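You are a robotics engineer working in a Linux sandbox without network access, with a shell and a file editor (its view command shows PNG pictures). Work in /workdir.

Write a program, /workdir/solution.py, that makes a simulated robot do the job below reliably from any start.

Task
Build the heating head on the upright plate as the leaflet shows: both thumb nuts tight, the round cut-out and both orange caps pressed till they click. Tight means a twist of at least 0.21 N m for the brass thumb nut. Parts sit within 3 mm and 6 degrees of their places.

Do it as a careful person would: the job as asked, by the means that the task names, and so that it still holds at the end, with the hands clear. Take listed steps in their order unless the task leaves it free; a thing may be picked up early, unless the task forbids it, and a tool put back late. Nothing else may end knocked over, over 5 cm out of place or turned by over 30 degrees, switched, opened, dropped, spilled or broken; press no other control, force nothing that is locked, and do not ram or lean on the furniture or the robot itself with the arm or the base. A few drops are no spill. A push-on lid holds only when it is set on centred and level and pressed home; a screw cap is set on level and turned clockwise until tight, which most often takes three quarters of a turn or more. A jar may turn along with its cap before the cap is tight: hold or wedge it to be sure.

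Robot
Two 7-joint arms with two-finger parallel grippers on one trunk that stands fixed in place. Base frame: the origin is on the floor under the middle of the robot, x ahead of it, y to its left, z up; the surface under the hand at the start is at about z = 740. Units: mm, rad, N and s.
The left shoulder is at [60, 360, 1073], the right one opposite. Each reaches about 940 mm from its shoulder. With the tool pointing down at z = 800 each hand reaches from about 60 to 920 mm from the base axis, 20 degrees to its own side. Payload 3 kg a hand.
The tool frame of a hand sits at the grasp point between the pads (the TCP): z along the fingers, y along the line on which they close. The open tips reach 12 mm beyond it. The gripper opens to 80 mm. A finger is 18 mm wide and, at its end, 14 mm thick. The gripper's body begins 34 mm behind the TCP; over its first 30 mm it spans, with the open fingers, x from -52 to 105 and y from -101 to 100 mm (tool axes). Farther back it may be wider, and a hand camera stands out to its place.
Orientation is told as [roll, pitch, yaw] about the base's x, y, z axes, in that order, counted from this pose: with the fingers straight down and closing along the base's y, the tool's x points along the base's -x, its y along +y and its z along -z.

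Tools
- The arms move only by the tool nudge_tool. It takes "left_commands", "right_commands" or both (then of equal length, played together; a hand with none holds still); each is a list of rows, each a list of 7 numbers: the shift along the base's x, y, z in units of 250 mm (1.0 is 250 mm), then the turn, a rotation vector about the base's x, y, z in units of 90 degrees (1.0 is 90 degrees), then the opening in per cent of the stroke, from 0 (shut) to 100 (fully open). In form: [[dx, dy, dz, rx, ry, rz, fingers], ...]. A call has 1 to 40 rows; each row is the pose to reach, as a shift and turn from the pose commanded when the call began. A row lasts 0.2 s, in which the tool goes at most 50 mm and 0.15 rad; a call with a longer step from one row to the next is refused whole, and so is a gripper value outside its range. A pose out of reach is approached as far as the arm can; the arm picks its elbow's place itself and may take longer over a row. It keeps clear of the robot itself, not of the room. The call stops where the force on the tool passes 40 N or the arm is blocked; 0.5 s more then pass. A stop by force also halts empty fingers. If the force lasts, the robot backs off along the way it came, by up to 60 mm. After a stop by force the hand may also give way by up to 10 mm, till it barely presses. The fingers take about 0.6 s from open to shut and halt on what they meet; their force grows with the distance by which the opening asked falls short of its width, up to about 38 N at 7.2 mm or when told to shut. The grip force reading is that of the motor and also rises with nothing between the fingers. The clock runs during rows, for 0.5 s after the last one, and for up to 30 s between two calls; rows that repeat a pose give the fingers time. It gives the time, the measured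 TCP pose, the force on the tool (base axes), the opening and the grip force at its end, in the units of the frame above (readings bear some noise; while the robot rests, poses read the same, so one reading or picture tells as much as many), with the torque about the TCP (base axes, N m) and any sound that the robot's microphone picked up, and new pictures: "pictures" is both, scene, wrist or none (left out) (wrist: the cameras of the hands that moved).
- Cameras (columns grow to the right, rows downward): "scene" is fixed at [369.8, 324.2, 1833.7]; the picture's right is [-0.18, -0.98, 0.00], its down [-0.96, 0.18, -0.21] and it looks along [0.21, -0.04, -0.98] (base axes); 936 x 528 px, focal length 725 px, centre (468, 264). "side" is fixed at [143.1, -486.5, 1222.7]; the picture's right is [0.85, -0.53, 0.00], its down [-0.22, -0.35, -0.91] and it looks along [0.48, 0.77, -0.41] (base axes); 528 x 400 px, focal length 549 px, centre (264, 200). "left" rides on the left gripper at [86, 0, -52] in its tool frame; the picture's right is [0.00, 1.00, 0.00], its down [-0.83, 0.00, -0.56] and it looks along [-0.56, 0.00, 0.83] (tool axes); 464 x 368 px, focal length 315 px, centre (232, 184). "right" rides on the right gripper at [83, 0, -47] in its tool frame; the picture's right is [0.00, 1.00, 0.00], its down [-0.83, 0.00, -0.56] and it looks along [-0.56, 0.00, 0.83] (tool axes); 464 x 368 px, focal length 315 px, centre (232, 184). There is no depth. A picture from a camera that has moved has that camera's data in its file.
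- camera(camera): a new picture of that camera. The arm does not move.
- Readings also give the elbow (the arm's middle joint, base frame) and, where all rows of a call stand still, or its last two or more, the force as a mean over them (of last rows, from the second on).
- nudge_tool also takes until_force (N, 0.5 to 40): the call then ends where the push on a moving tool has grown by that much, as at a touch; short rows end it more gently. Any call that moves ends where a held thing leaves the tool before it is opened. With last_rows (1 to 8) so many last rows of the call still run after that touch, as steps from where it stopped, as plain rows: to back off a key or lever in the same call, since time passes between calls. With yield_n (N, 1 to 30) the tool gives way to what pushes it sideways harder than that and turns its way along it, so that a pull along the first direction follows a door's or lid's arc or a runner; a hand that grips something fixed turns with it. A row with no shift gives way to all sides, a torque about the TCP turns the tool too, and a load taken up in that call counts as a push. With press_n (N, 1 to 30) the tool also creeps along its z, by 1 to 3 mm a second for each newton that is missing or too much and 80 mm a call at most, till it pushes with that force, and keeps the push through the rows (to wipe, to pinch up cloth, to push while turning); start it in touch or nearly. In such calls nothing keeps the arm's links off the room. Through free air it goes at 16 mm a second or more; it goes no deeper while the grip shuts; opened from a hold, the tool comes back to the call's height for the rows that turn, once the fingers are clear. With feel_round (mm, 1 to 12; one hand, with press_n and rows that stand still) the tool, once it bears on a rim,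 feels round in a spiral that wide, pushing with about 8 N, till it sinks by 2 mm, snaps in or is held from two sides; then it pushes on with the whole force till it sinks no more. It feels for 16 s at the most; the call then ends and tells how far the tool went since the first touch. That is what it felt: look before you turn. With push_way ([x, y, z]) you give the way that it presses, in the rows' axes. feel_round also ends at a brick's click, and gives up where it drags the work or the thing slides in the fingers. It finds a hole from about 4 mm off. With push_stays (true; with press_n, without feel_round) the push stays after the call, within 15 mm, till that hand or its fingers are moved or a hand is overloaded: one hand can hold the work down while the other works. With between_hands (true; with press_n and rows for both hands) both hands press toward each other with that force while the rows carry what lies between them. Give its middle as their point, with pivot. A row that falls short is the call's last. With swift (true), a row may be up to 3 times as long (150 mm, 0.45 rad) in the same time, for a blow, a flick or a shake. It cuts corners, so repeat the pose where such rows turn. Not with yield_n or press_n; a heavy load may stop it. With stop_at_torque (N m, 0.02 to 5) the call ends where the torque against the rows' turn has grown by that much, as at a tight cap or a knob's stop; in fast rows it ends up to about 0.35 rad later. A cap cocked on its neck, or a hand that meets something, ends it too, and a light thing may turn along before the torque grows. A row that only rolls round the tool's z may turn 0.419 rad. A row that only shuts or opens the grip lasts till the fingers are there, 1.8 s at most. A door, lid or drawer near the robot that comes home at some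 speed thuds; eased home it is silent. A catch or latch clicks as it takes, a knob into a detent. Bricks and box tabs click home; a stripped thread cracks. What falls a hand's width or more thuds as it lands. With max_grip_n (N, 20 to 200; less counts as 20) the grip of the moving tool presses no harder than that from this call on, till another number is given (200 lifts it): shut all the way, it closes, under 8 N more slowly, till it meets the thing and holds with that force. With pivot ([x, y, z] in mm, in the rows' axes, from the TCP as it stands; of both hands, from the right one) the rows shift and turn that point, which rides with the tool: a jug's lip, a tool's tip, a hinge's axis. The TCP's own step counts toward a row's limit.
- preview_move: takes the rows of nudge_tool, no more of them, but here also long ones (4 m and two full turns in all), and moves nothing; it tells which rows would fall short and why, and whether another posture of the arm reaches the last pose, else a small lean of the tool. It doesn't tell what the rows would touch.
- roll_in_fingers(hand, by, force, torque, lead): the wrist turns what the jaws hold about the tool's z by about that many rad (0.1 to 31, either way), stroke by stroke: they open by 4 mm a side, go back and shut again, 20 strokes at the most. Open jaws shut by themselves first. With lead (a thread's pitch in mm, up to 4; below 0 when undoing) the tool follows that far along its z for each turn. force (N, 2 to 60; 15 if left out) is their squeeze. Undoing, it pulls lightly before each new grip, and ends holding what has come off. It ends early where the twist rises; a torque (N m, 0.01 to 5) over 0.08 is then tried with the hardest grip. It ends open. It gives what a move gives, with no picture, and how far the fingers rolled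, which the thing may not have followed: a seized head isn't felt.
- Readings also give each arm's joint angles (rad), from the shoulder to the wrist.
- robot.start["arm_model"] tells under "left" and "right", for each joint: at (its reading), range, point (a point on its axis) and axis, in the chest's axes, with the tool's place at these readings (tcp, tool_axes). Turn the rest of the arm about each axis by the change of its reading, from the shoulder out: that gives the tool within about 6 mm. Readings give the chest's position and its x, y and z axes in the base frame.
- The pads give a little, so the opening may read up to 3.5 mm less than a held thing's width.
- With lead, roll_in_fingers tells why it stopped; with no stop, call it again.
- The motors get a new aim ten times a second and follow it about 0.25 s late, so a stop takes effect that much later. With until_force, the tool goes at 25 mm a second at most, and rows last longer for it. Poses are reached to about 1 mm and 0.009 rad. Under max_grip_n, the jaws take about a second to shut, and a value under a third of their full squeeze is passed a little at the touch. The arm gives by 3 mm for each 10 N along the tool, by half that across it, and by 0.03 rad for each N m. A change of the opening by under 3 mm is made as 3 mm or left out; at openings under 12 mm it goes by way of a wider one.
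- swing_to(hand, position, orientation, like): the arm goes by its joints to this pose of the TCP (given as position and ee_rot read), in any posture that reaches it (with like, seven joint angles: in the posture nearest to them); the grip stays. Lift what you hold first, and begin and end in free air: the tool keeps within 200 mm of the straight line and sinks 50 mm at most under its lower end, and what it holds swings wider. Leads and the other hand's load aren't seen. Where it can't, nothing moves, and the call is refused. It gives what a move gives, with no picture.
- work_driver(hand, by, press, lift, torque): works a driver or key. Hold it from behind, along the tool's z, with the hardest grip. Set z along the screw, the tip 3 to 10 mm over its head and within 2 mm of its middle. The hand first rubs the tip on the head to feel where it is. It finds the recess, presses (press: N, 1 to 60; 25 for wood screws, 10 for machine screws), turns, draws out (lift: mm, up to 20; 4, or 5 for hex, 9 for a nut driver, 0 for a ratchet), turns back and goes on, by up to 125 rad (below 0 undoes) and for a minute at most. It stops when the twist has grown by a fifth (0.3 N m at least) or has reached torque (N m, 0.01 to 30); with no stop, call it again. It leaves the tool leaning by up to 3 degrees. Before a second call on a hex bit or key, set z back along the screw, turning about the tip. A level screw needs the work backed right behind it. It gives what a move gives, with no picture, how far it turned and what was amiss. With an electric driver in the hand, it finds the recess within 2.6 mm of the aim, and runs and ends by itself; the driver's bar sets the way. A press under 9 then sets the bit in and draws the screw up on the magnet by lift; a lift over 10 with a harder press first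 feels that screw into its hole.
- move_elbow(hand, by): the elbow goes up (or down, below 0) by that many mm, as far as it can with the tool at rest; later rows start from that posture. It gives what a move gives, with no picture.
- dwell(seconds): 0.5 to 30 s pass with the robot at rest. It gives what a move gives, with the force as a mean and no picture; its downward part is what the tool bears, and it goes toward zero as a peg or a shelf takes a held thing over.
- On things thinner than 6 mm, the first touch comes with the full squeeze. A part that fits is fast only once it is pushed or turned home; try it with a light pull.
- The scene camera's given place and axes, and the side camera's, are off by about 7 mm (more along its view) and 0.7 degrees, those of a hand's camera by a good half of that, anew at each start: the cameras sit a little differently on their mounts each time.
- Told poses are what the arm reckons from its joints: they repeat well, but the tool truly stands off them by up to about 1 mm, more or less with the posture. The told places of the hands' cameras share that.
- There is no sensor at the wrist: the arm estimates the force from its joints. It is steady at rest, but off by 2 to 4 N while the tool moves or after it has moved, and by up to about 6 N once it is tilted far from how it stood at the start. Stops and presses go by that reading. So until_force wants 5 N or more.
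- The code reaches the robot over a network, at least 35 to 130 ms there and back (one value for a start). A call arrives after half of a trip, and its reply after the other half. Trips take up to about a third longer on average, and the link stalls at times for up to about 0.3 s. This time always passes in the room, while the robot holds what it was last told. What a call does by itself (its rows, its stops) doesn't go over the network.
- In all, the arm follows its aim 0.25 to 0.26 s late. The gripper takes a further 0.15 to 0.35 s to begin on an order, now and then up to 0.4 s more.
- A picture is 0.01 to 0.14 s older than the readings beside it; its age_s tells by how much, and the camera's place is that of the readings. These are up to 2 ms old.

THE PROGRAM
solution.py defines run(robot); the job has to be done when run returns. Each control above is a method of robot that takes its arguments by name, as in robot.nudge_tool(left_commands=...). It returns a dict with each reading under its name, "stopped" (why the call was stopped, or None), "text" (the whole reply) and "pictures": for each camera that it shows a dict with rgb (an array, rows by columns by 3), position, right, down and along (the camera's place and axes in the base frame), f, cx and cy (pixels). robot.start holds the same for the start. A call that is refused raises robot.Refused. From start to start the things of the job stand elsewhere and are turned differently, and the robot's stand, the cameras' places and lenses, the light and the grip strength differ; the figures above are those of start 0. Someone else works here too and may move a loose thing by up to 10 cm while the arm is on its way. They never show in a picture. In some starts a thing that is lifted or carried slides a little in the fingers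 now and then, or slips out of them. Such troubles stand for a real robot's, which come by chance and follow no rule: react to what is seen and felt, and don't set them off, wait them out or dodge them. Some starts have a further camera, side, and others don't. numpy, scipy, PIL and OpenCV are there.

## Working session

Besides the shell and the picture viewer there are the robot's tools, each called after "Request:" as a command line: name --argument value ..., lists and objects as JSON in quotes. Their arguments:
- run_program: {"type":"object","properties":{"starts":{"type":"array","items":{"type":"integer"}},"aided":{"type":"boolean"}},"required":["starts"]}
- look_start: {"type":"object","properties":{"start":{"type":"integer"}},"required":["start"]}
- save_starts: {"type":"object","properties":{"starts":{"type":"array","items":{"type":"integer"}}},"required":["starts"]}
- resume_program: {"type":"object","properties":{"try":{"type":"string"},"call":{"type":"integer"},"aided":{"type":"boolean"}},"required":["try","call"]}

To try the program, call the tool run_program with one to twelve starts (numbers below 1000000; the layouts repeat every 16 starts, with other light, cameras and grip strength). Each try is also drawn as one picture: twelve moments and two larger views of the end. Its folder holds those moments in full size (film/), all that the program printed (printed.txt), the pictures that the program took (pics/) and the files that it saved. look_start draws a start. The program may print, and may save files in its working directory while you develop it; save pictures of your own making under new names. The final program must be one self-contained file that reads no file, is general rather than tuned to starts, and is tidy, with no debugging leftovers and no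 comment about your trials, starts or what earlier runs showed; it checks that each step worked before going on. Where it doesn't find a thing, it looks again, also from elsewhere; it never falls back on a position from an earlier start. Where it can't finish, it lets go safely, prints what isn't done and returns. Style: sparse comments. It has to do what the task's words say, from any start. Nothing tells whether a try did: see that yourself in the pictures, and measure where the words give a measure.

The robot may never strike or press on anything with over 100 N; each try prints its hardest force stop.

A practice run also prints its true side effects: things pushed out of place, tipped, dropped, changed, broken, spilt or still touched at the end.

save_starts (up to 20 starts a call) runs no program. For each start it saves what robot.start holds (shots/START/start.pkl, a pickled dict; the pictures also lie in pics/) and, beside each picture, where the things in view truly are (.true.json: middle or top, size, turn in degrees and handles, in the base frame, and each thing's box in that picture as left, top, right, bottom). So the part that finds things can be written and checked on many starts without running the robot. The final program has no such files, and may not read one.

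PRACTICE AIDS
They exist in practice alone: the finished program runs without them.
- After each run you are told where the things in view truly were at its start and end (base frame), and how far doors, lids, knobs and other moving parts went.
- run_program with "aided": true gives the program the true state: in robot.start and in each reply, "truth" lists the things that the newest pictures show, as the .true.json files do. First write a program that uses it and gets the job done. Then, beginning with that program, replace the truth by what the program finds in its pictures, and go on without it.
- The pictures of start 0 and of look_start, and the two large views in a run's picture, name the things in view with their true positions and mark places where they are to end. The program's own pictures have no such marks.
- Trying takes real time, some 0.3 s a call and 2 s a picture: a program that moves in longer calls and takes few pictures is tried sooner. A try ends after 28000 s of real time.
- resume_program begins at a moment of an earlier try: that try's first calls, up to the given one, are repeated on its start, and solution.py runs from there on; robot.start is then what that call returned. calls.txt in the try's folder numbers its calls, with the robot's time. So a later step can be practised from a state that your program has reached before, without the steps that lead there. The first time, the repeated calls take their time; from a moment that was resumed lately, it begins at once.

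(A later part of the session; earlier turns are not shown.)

View /workdir/v/end044.png

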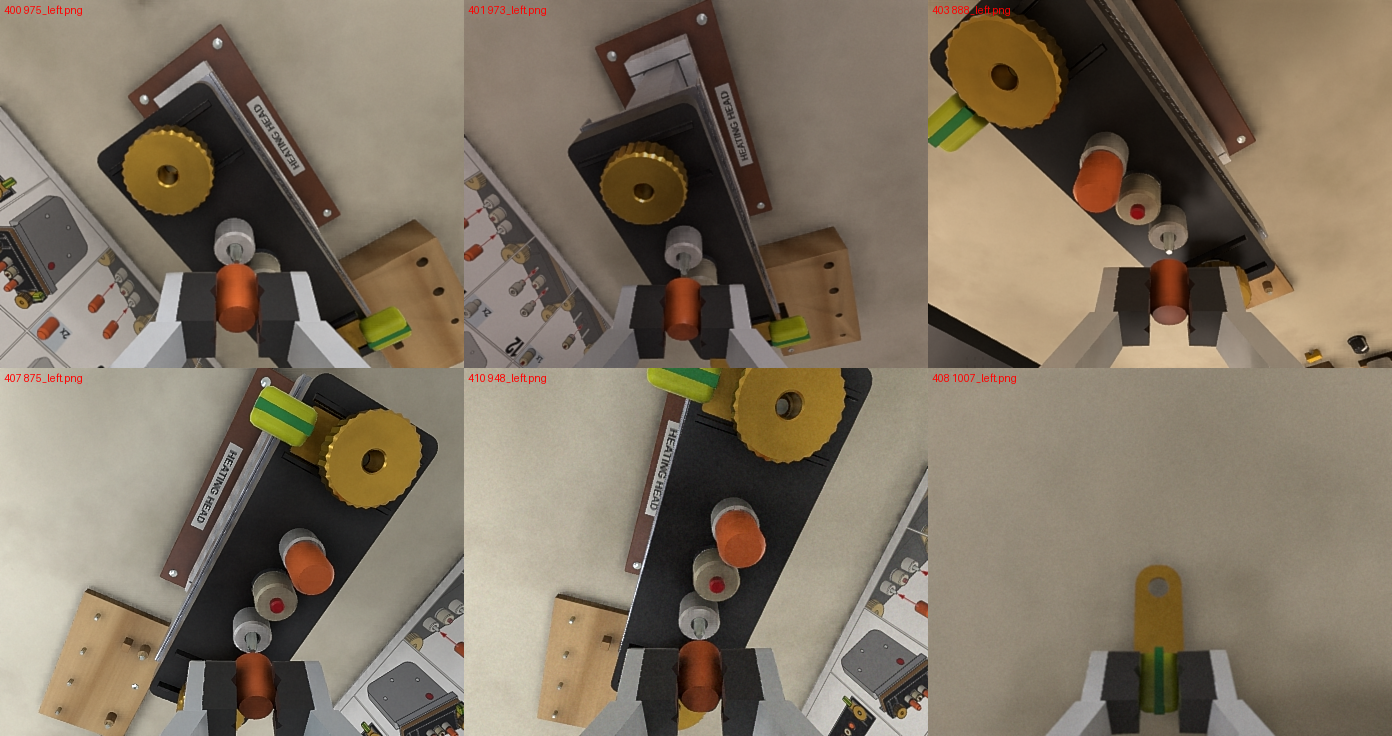

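View /workdir/v/end044b.png

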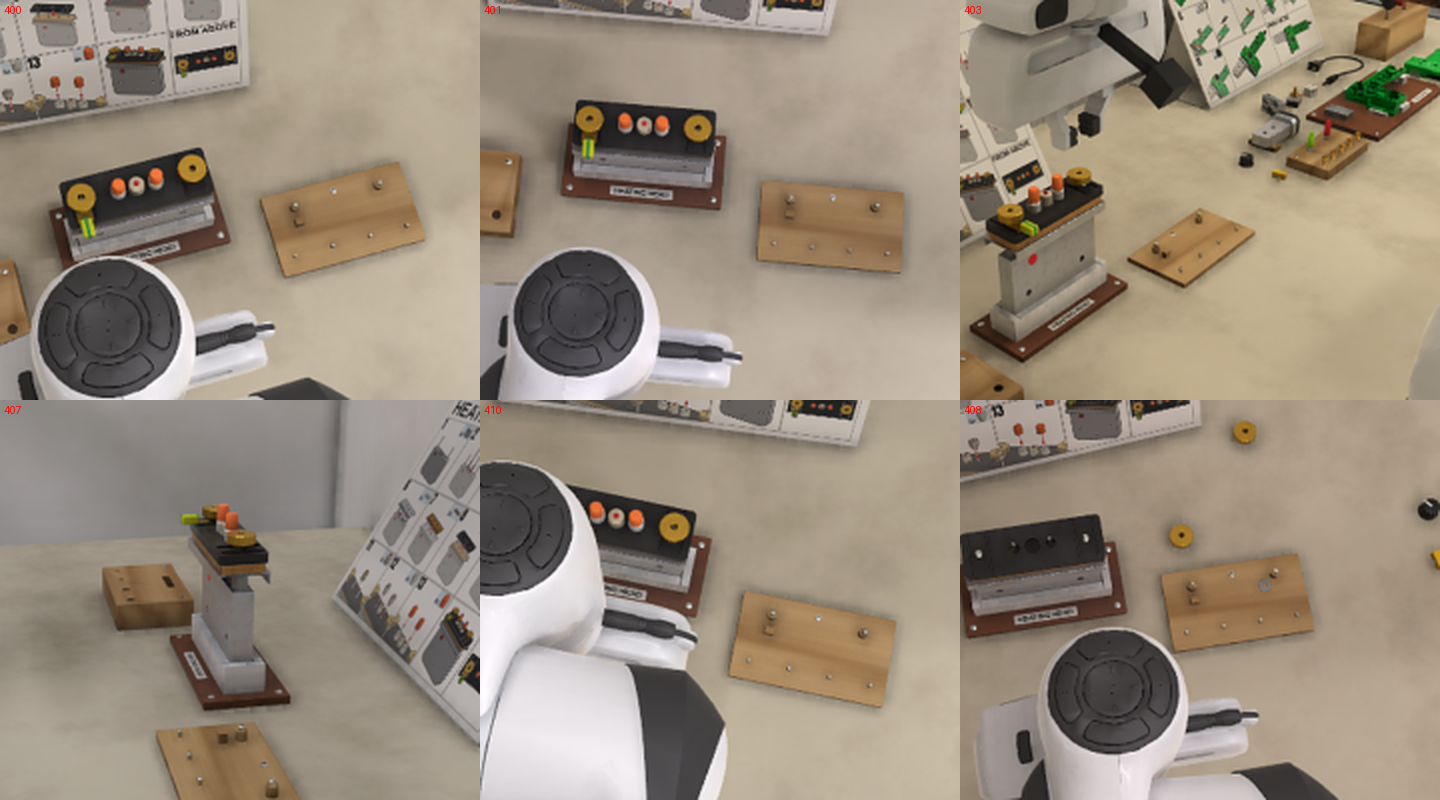

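```bash
cd /workdir; python3 - <<'E'
from PIL import Image, ImageDraw
import glob,os
def sheet(items,out,cols=6,sz=(260,206)):
    rows=(len(items)+cols-1)//cols
    W=Image.new('RGB',(sz[0]*cols,sz[1]*rows))
    for k,(s,f) in enumerate(items):
        im=Image.open(f).convert('RGB').resize(sz,Image.LANCZOS); ImageDraw.Draw(im).text((4,4),f'{s} {os.path.basename(f)}',fill=(255,0,0))
        W.paste(im,(sz[0]*(k%cols),sz[1]*(k//cols)))
    W.save(out)
def pick(s,a,b):
    F=sorted(glob.glob(f'runs/044_start{s}/pics/*left.png'),key=lambda p:int(os.path.basename(p).split('_')[0]))
    return [(s,f) for f in F if a<=int(os.path.basename(f).split('_')[0])<=b]
it=pick(408,715,880); print(len(it)); sheet(it[:36],'v/f408_late.png')
it=pick(401,565,690)+pick(401,770,800); print(len(it)); sheet(it[:36],'v/f401_mid.png')
it=pick(410,655,720)+pick(410,795,895); print(len(it)); sheet(it[:36],'v/f410_mid.png')
E
tail -60 runs/044_start408/calls.txt | cut -c1-170
```

```text
32
29
32
894 1742.9 s nudge_tool
895 1742.9 s camera
896 1747.8 s nudge_tool
897 1749.1 s nudge_tool
898 1749.1 s camera
899 1756.1 s nudge_tool
900 1757.5 s nudge_tool
901 1757.5 s camera
902 1758.4 s nudge_tool
903 1760.7 s nudge_tool
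904 1762.0 s nudge_tool
905 1763.7 s nudge_tool
906 1763.7 s camera
907 1769.1 s nudge_tool
908 1770.4 s swing_to
909 1771.5 s swing_to
910 1772.7 s nudge_tool
911 1775.0 s nudge_tool
912 1776.3 s nudge_tool
913 1778.0 s nudge_tool
914 1781.6 s nudge_tool
915 1782.8 s nudge_tool
916 1782.8 s camera
917 1787.7 s nudge_tool
918 1788.9 s nudge_tool
919 1788.9 s camera
920 1795.6 s nudge_tool
921 1797.0 s nudge_tool
922 1797.1 s camera
923 1797.9 s nudge_tool
924 1800.3 s nudge_tool
925 1801.6 s nudge_tool
926 1803.2 s nudge_tool
927 1803.3 s camera
928 1806.2 s nudge_tool
929 1807.8 s nudge_tool
930 1810.0 s nudge_tool
931 1811.1 s nudge_tool
932 1812.7 s nudge_tool
933 1816.4 s nudge_tool
934 1817.6 s nudge_tool
935 1817.7 s camera
936 1821.5 s nudge_tool
937 1822.8 s nudge_tool
938 1822.8 s camera
939 1829.5 s nudge_tool
940 1830.9 s nudge_tool
941 1830.9 s camera
942 1831.8 s nudge_tool
943 1834.1 s nudge_tool
944 1835.3 s nudge_tool
945 1836.9 s nudge_tool
946 1836.9 s camera
947 1842.7 s nudge_tool
948 1844.0 s nudge_tool
949 1846.2 s nudge_tool
950 1847.5 s nudge_tool
951 1849.2 s nudge_tool
952 1854.7 s nudge_tool
953 1855.9 s nudge_tool
```

View /workdir/v/f408_late.png

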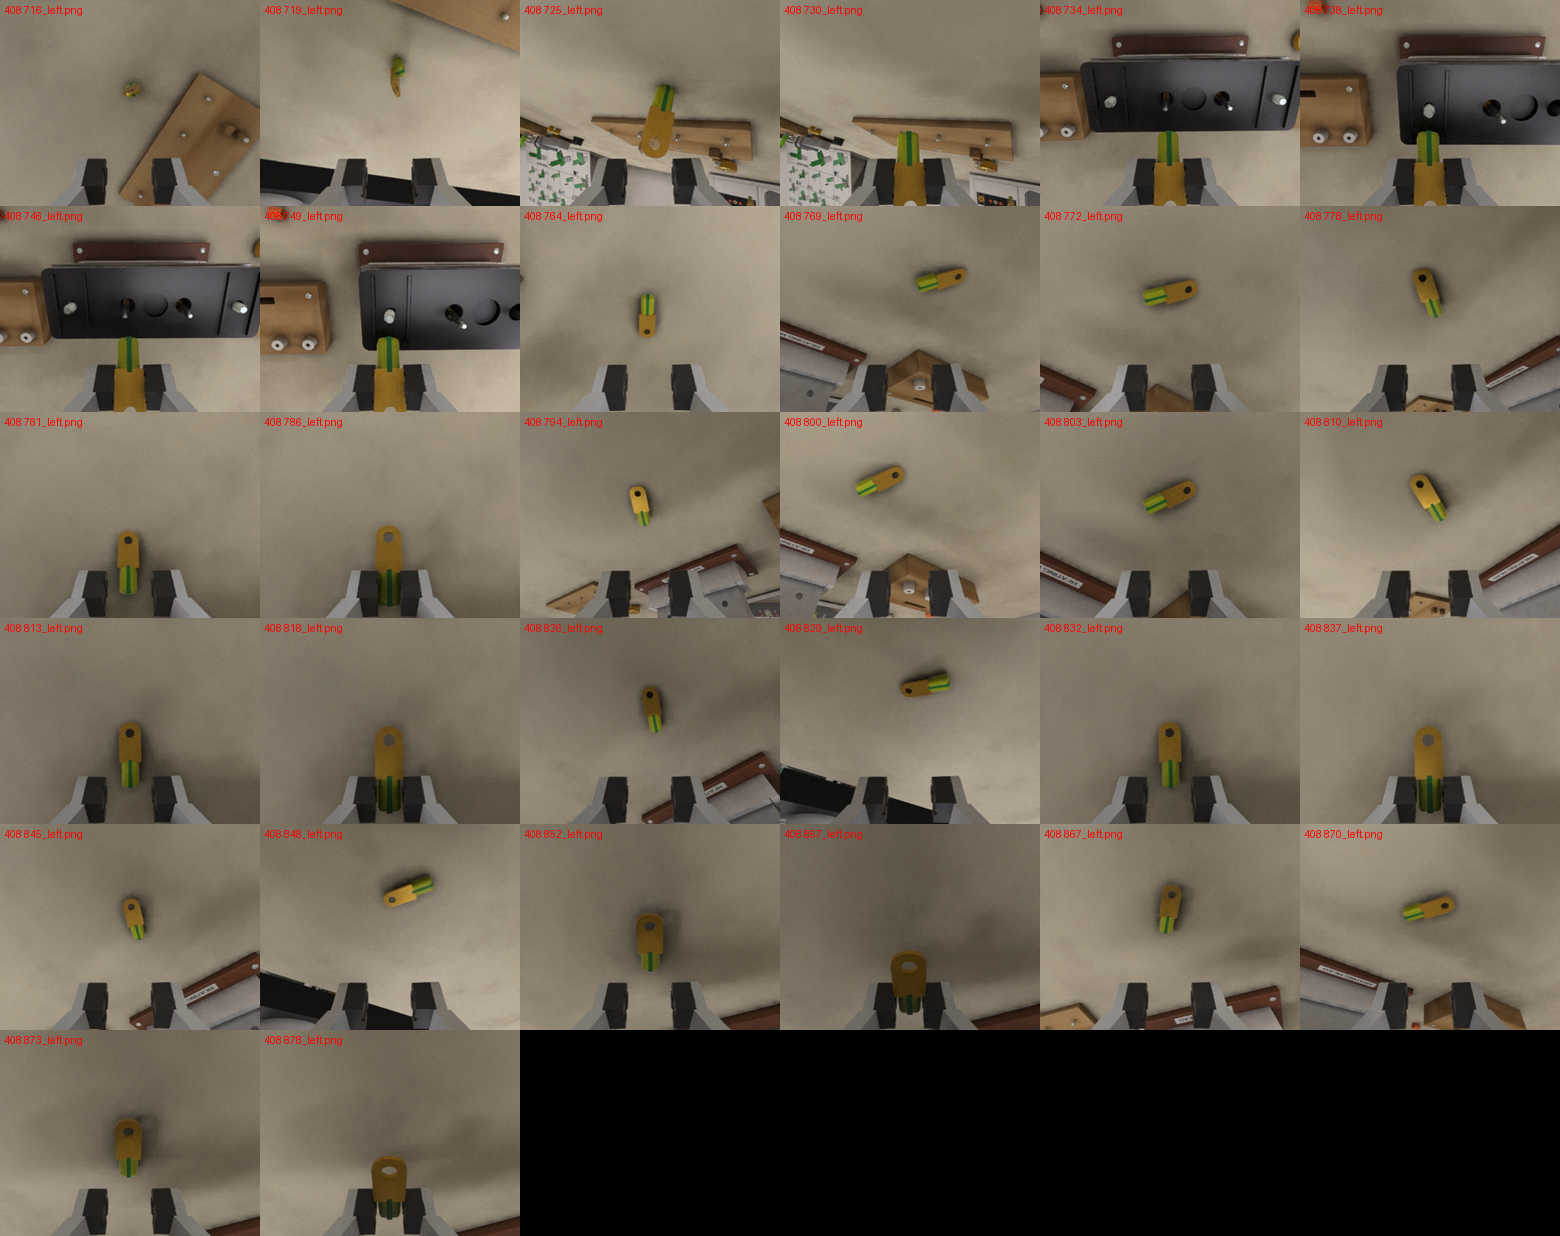

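View /workdir/v/f401_mid.png

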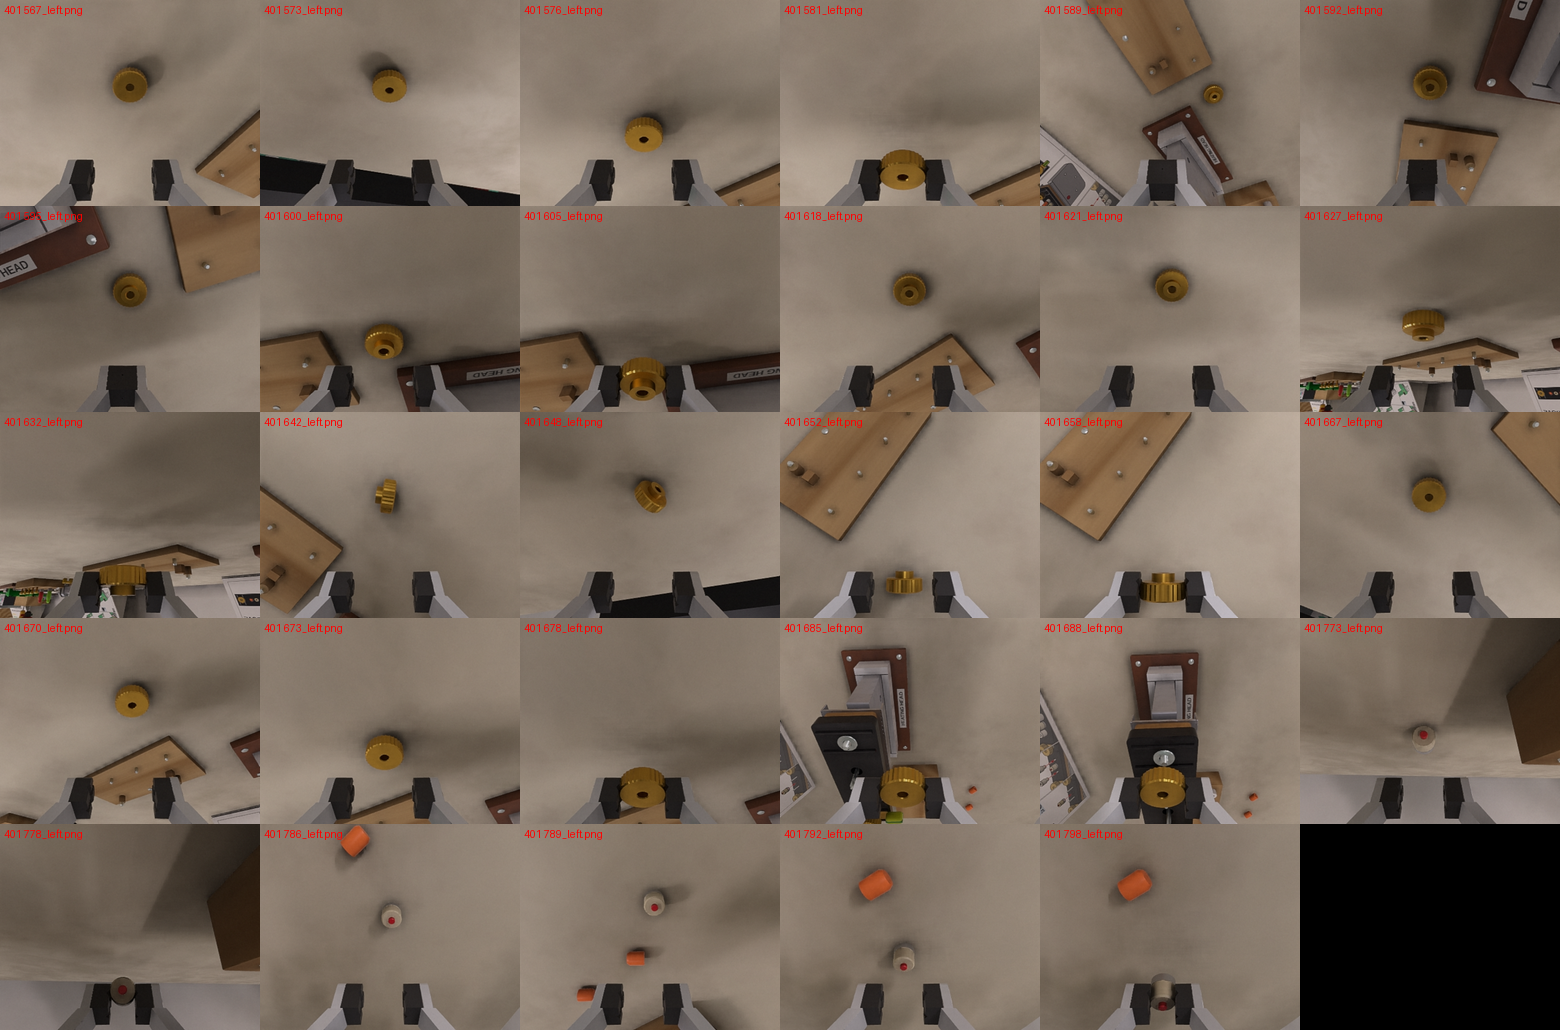

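View /workdir/v/f410_mid.png

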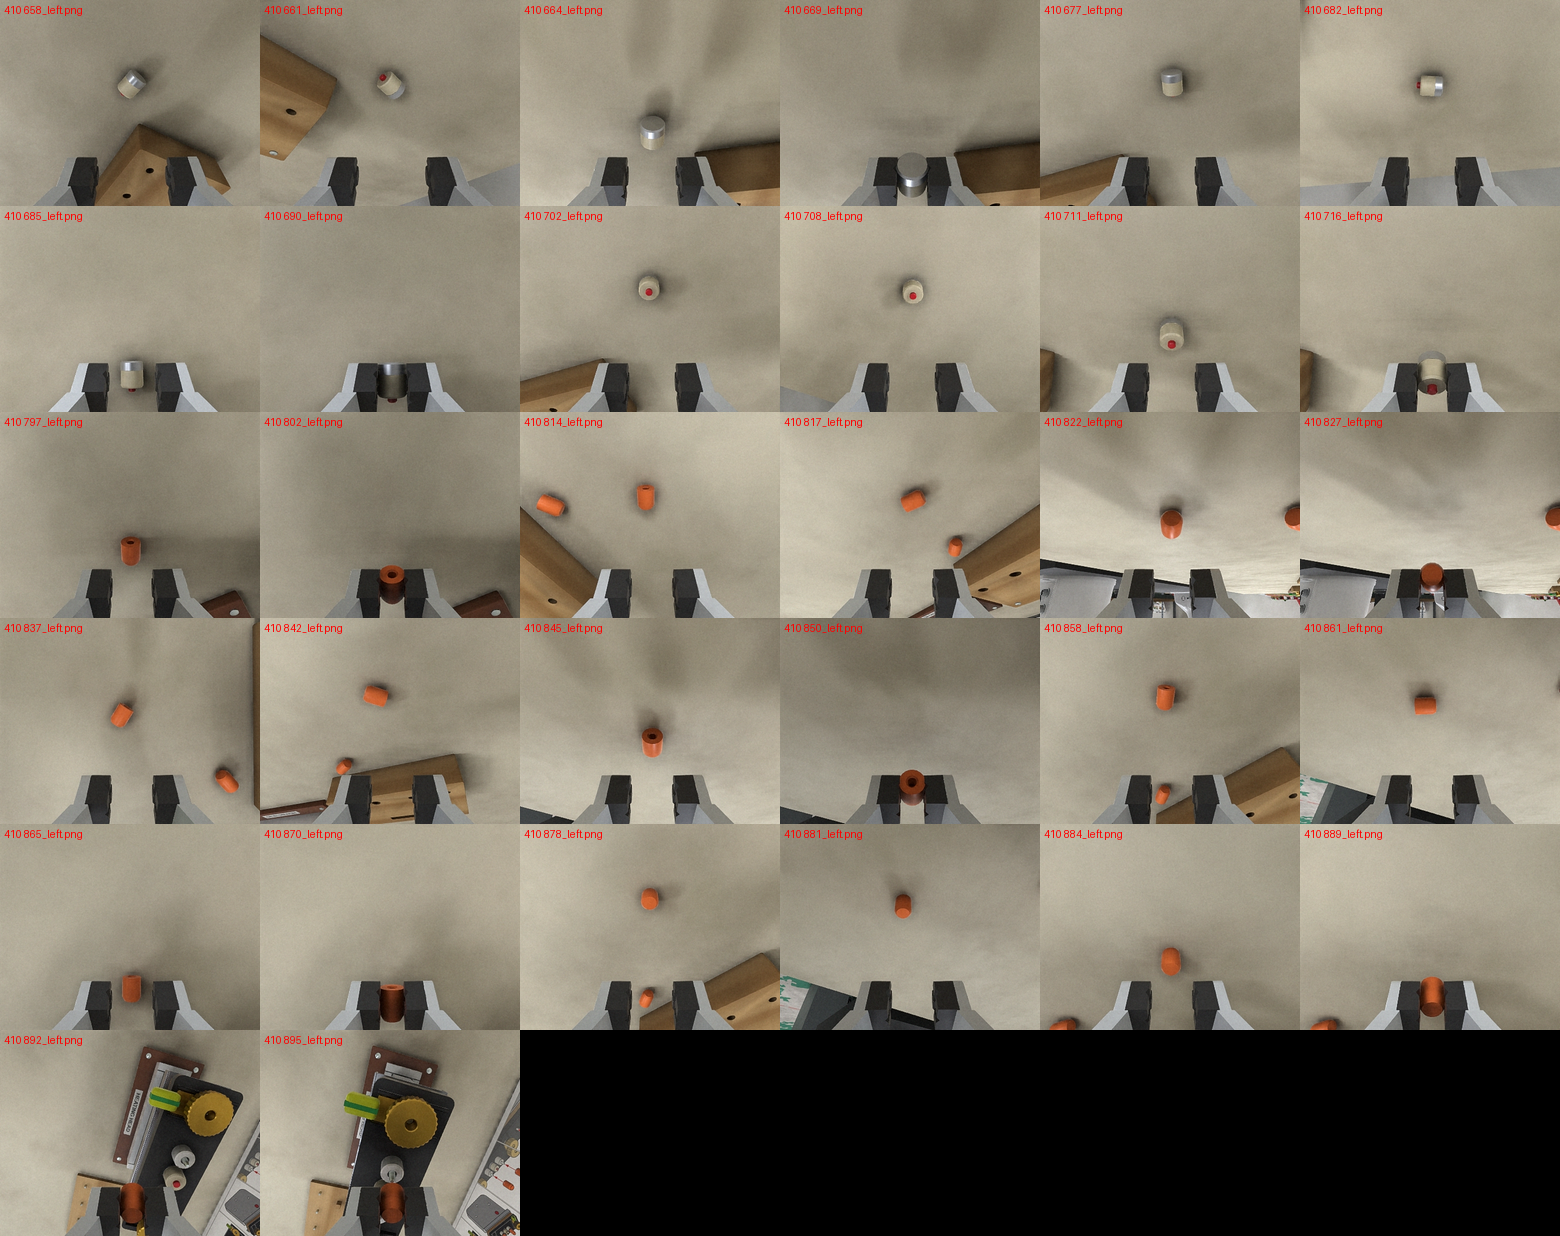

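```bash
cd /workdir; python3 - <<'E'
from PIL import Image, ImageDraw
import glob,os
def sheet(items,out,cols=6,sz=(260,206)):
    rows=(len(items)+cols-1)//cols
    W=Image.new('RGB',(sz[0]*cols,sz[1]*rows))
    for k,(s,f) in enumerate(items):
        im=Image.open(f).convert('RGB').resize(sz,Image.LANCZOS); ImageDraw.Draw(im).text((4,4),f'{s} {os.path.basename(f)}',fill=(255,0,0))
        W.paste(im,(sz[0]*(k%cols),sz[1]*(k//cols)))
    W.save(out)
def pick(s,a,b):
    F=sorted(glob.glob(f'runs/044_start{s}/pics/*left.png'),key=lambda p:int(os.path.basename(p).split('_')[0]))
    return [(s,f) for f in F if a<=int(os.path.basename(f).split('_')[0])<=b]
it=pick(400,275,320)+pick(403,728,765)+pick(408,388,470); print(len(it)); sheet(it[:42],'v/f044_misc.png')
E
```

```text
38
```

View /workdir/v/f044_misc.png

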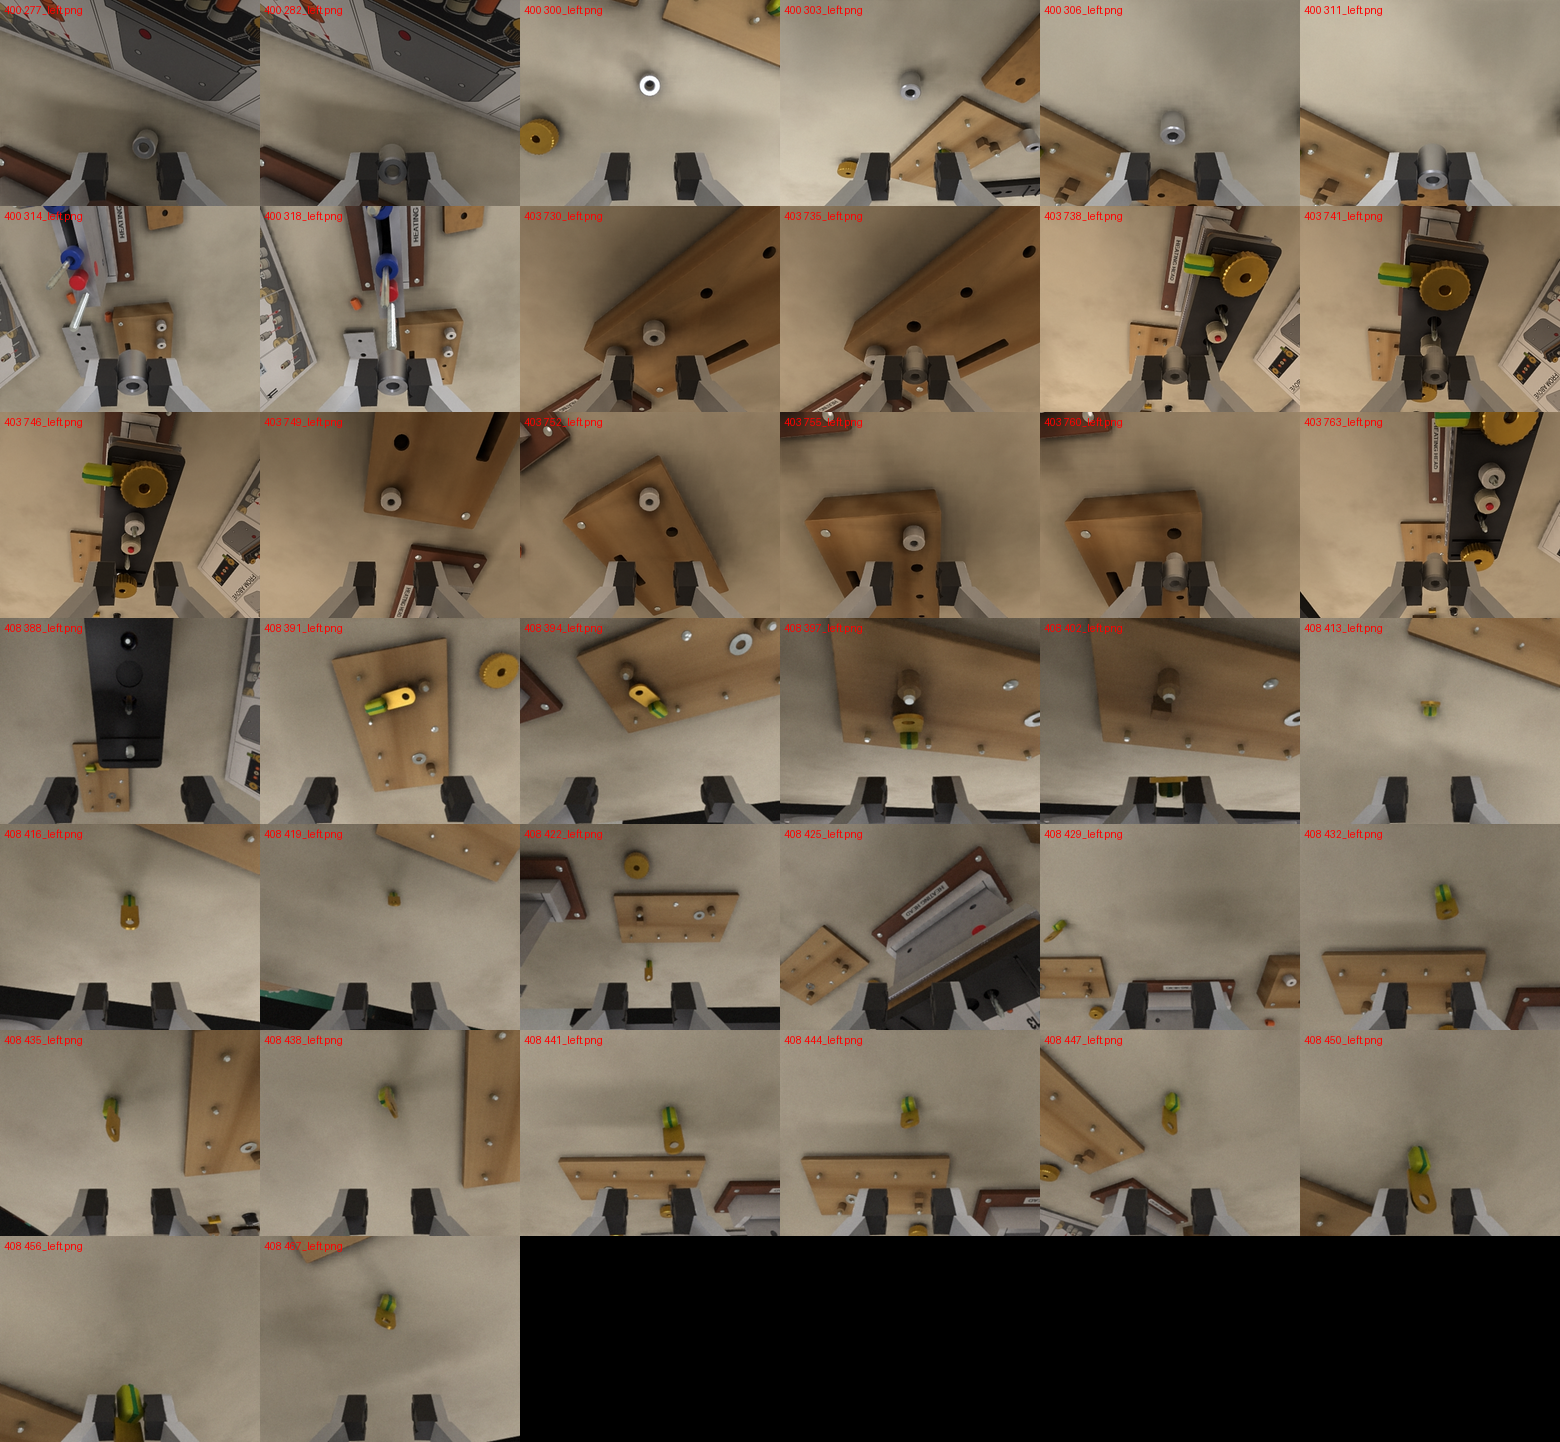

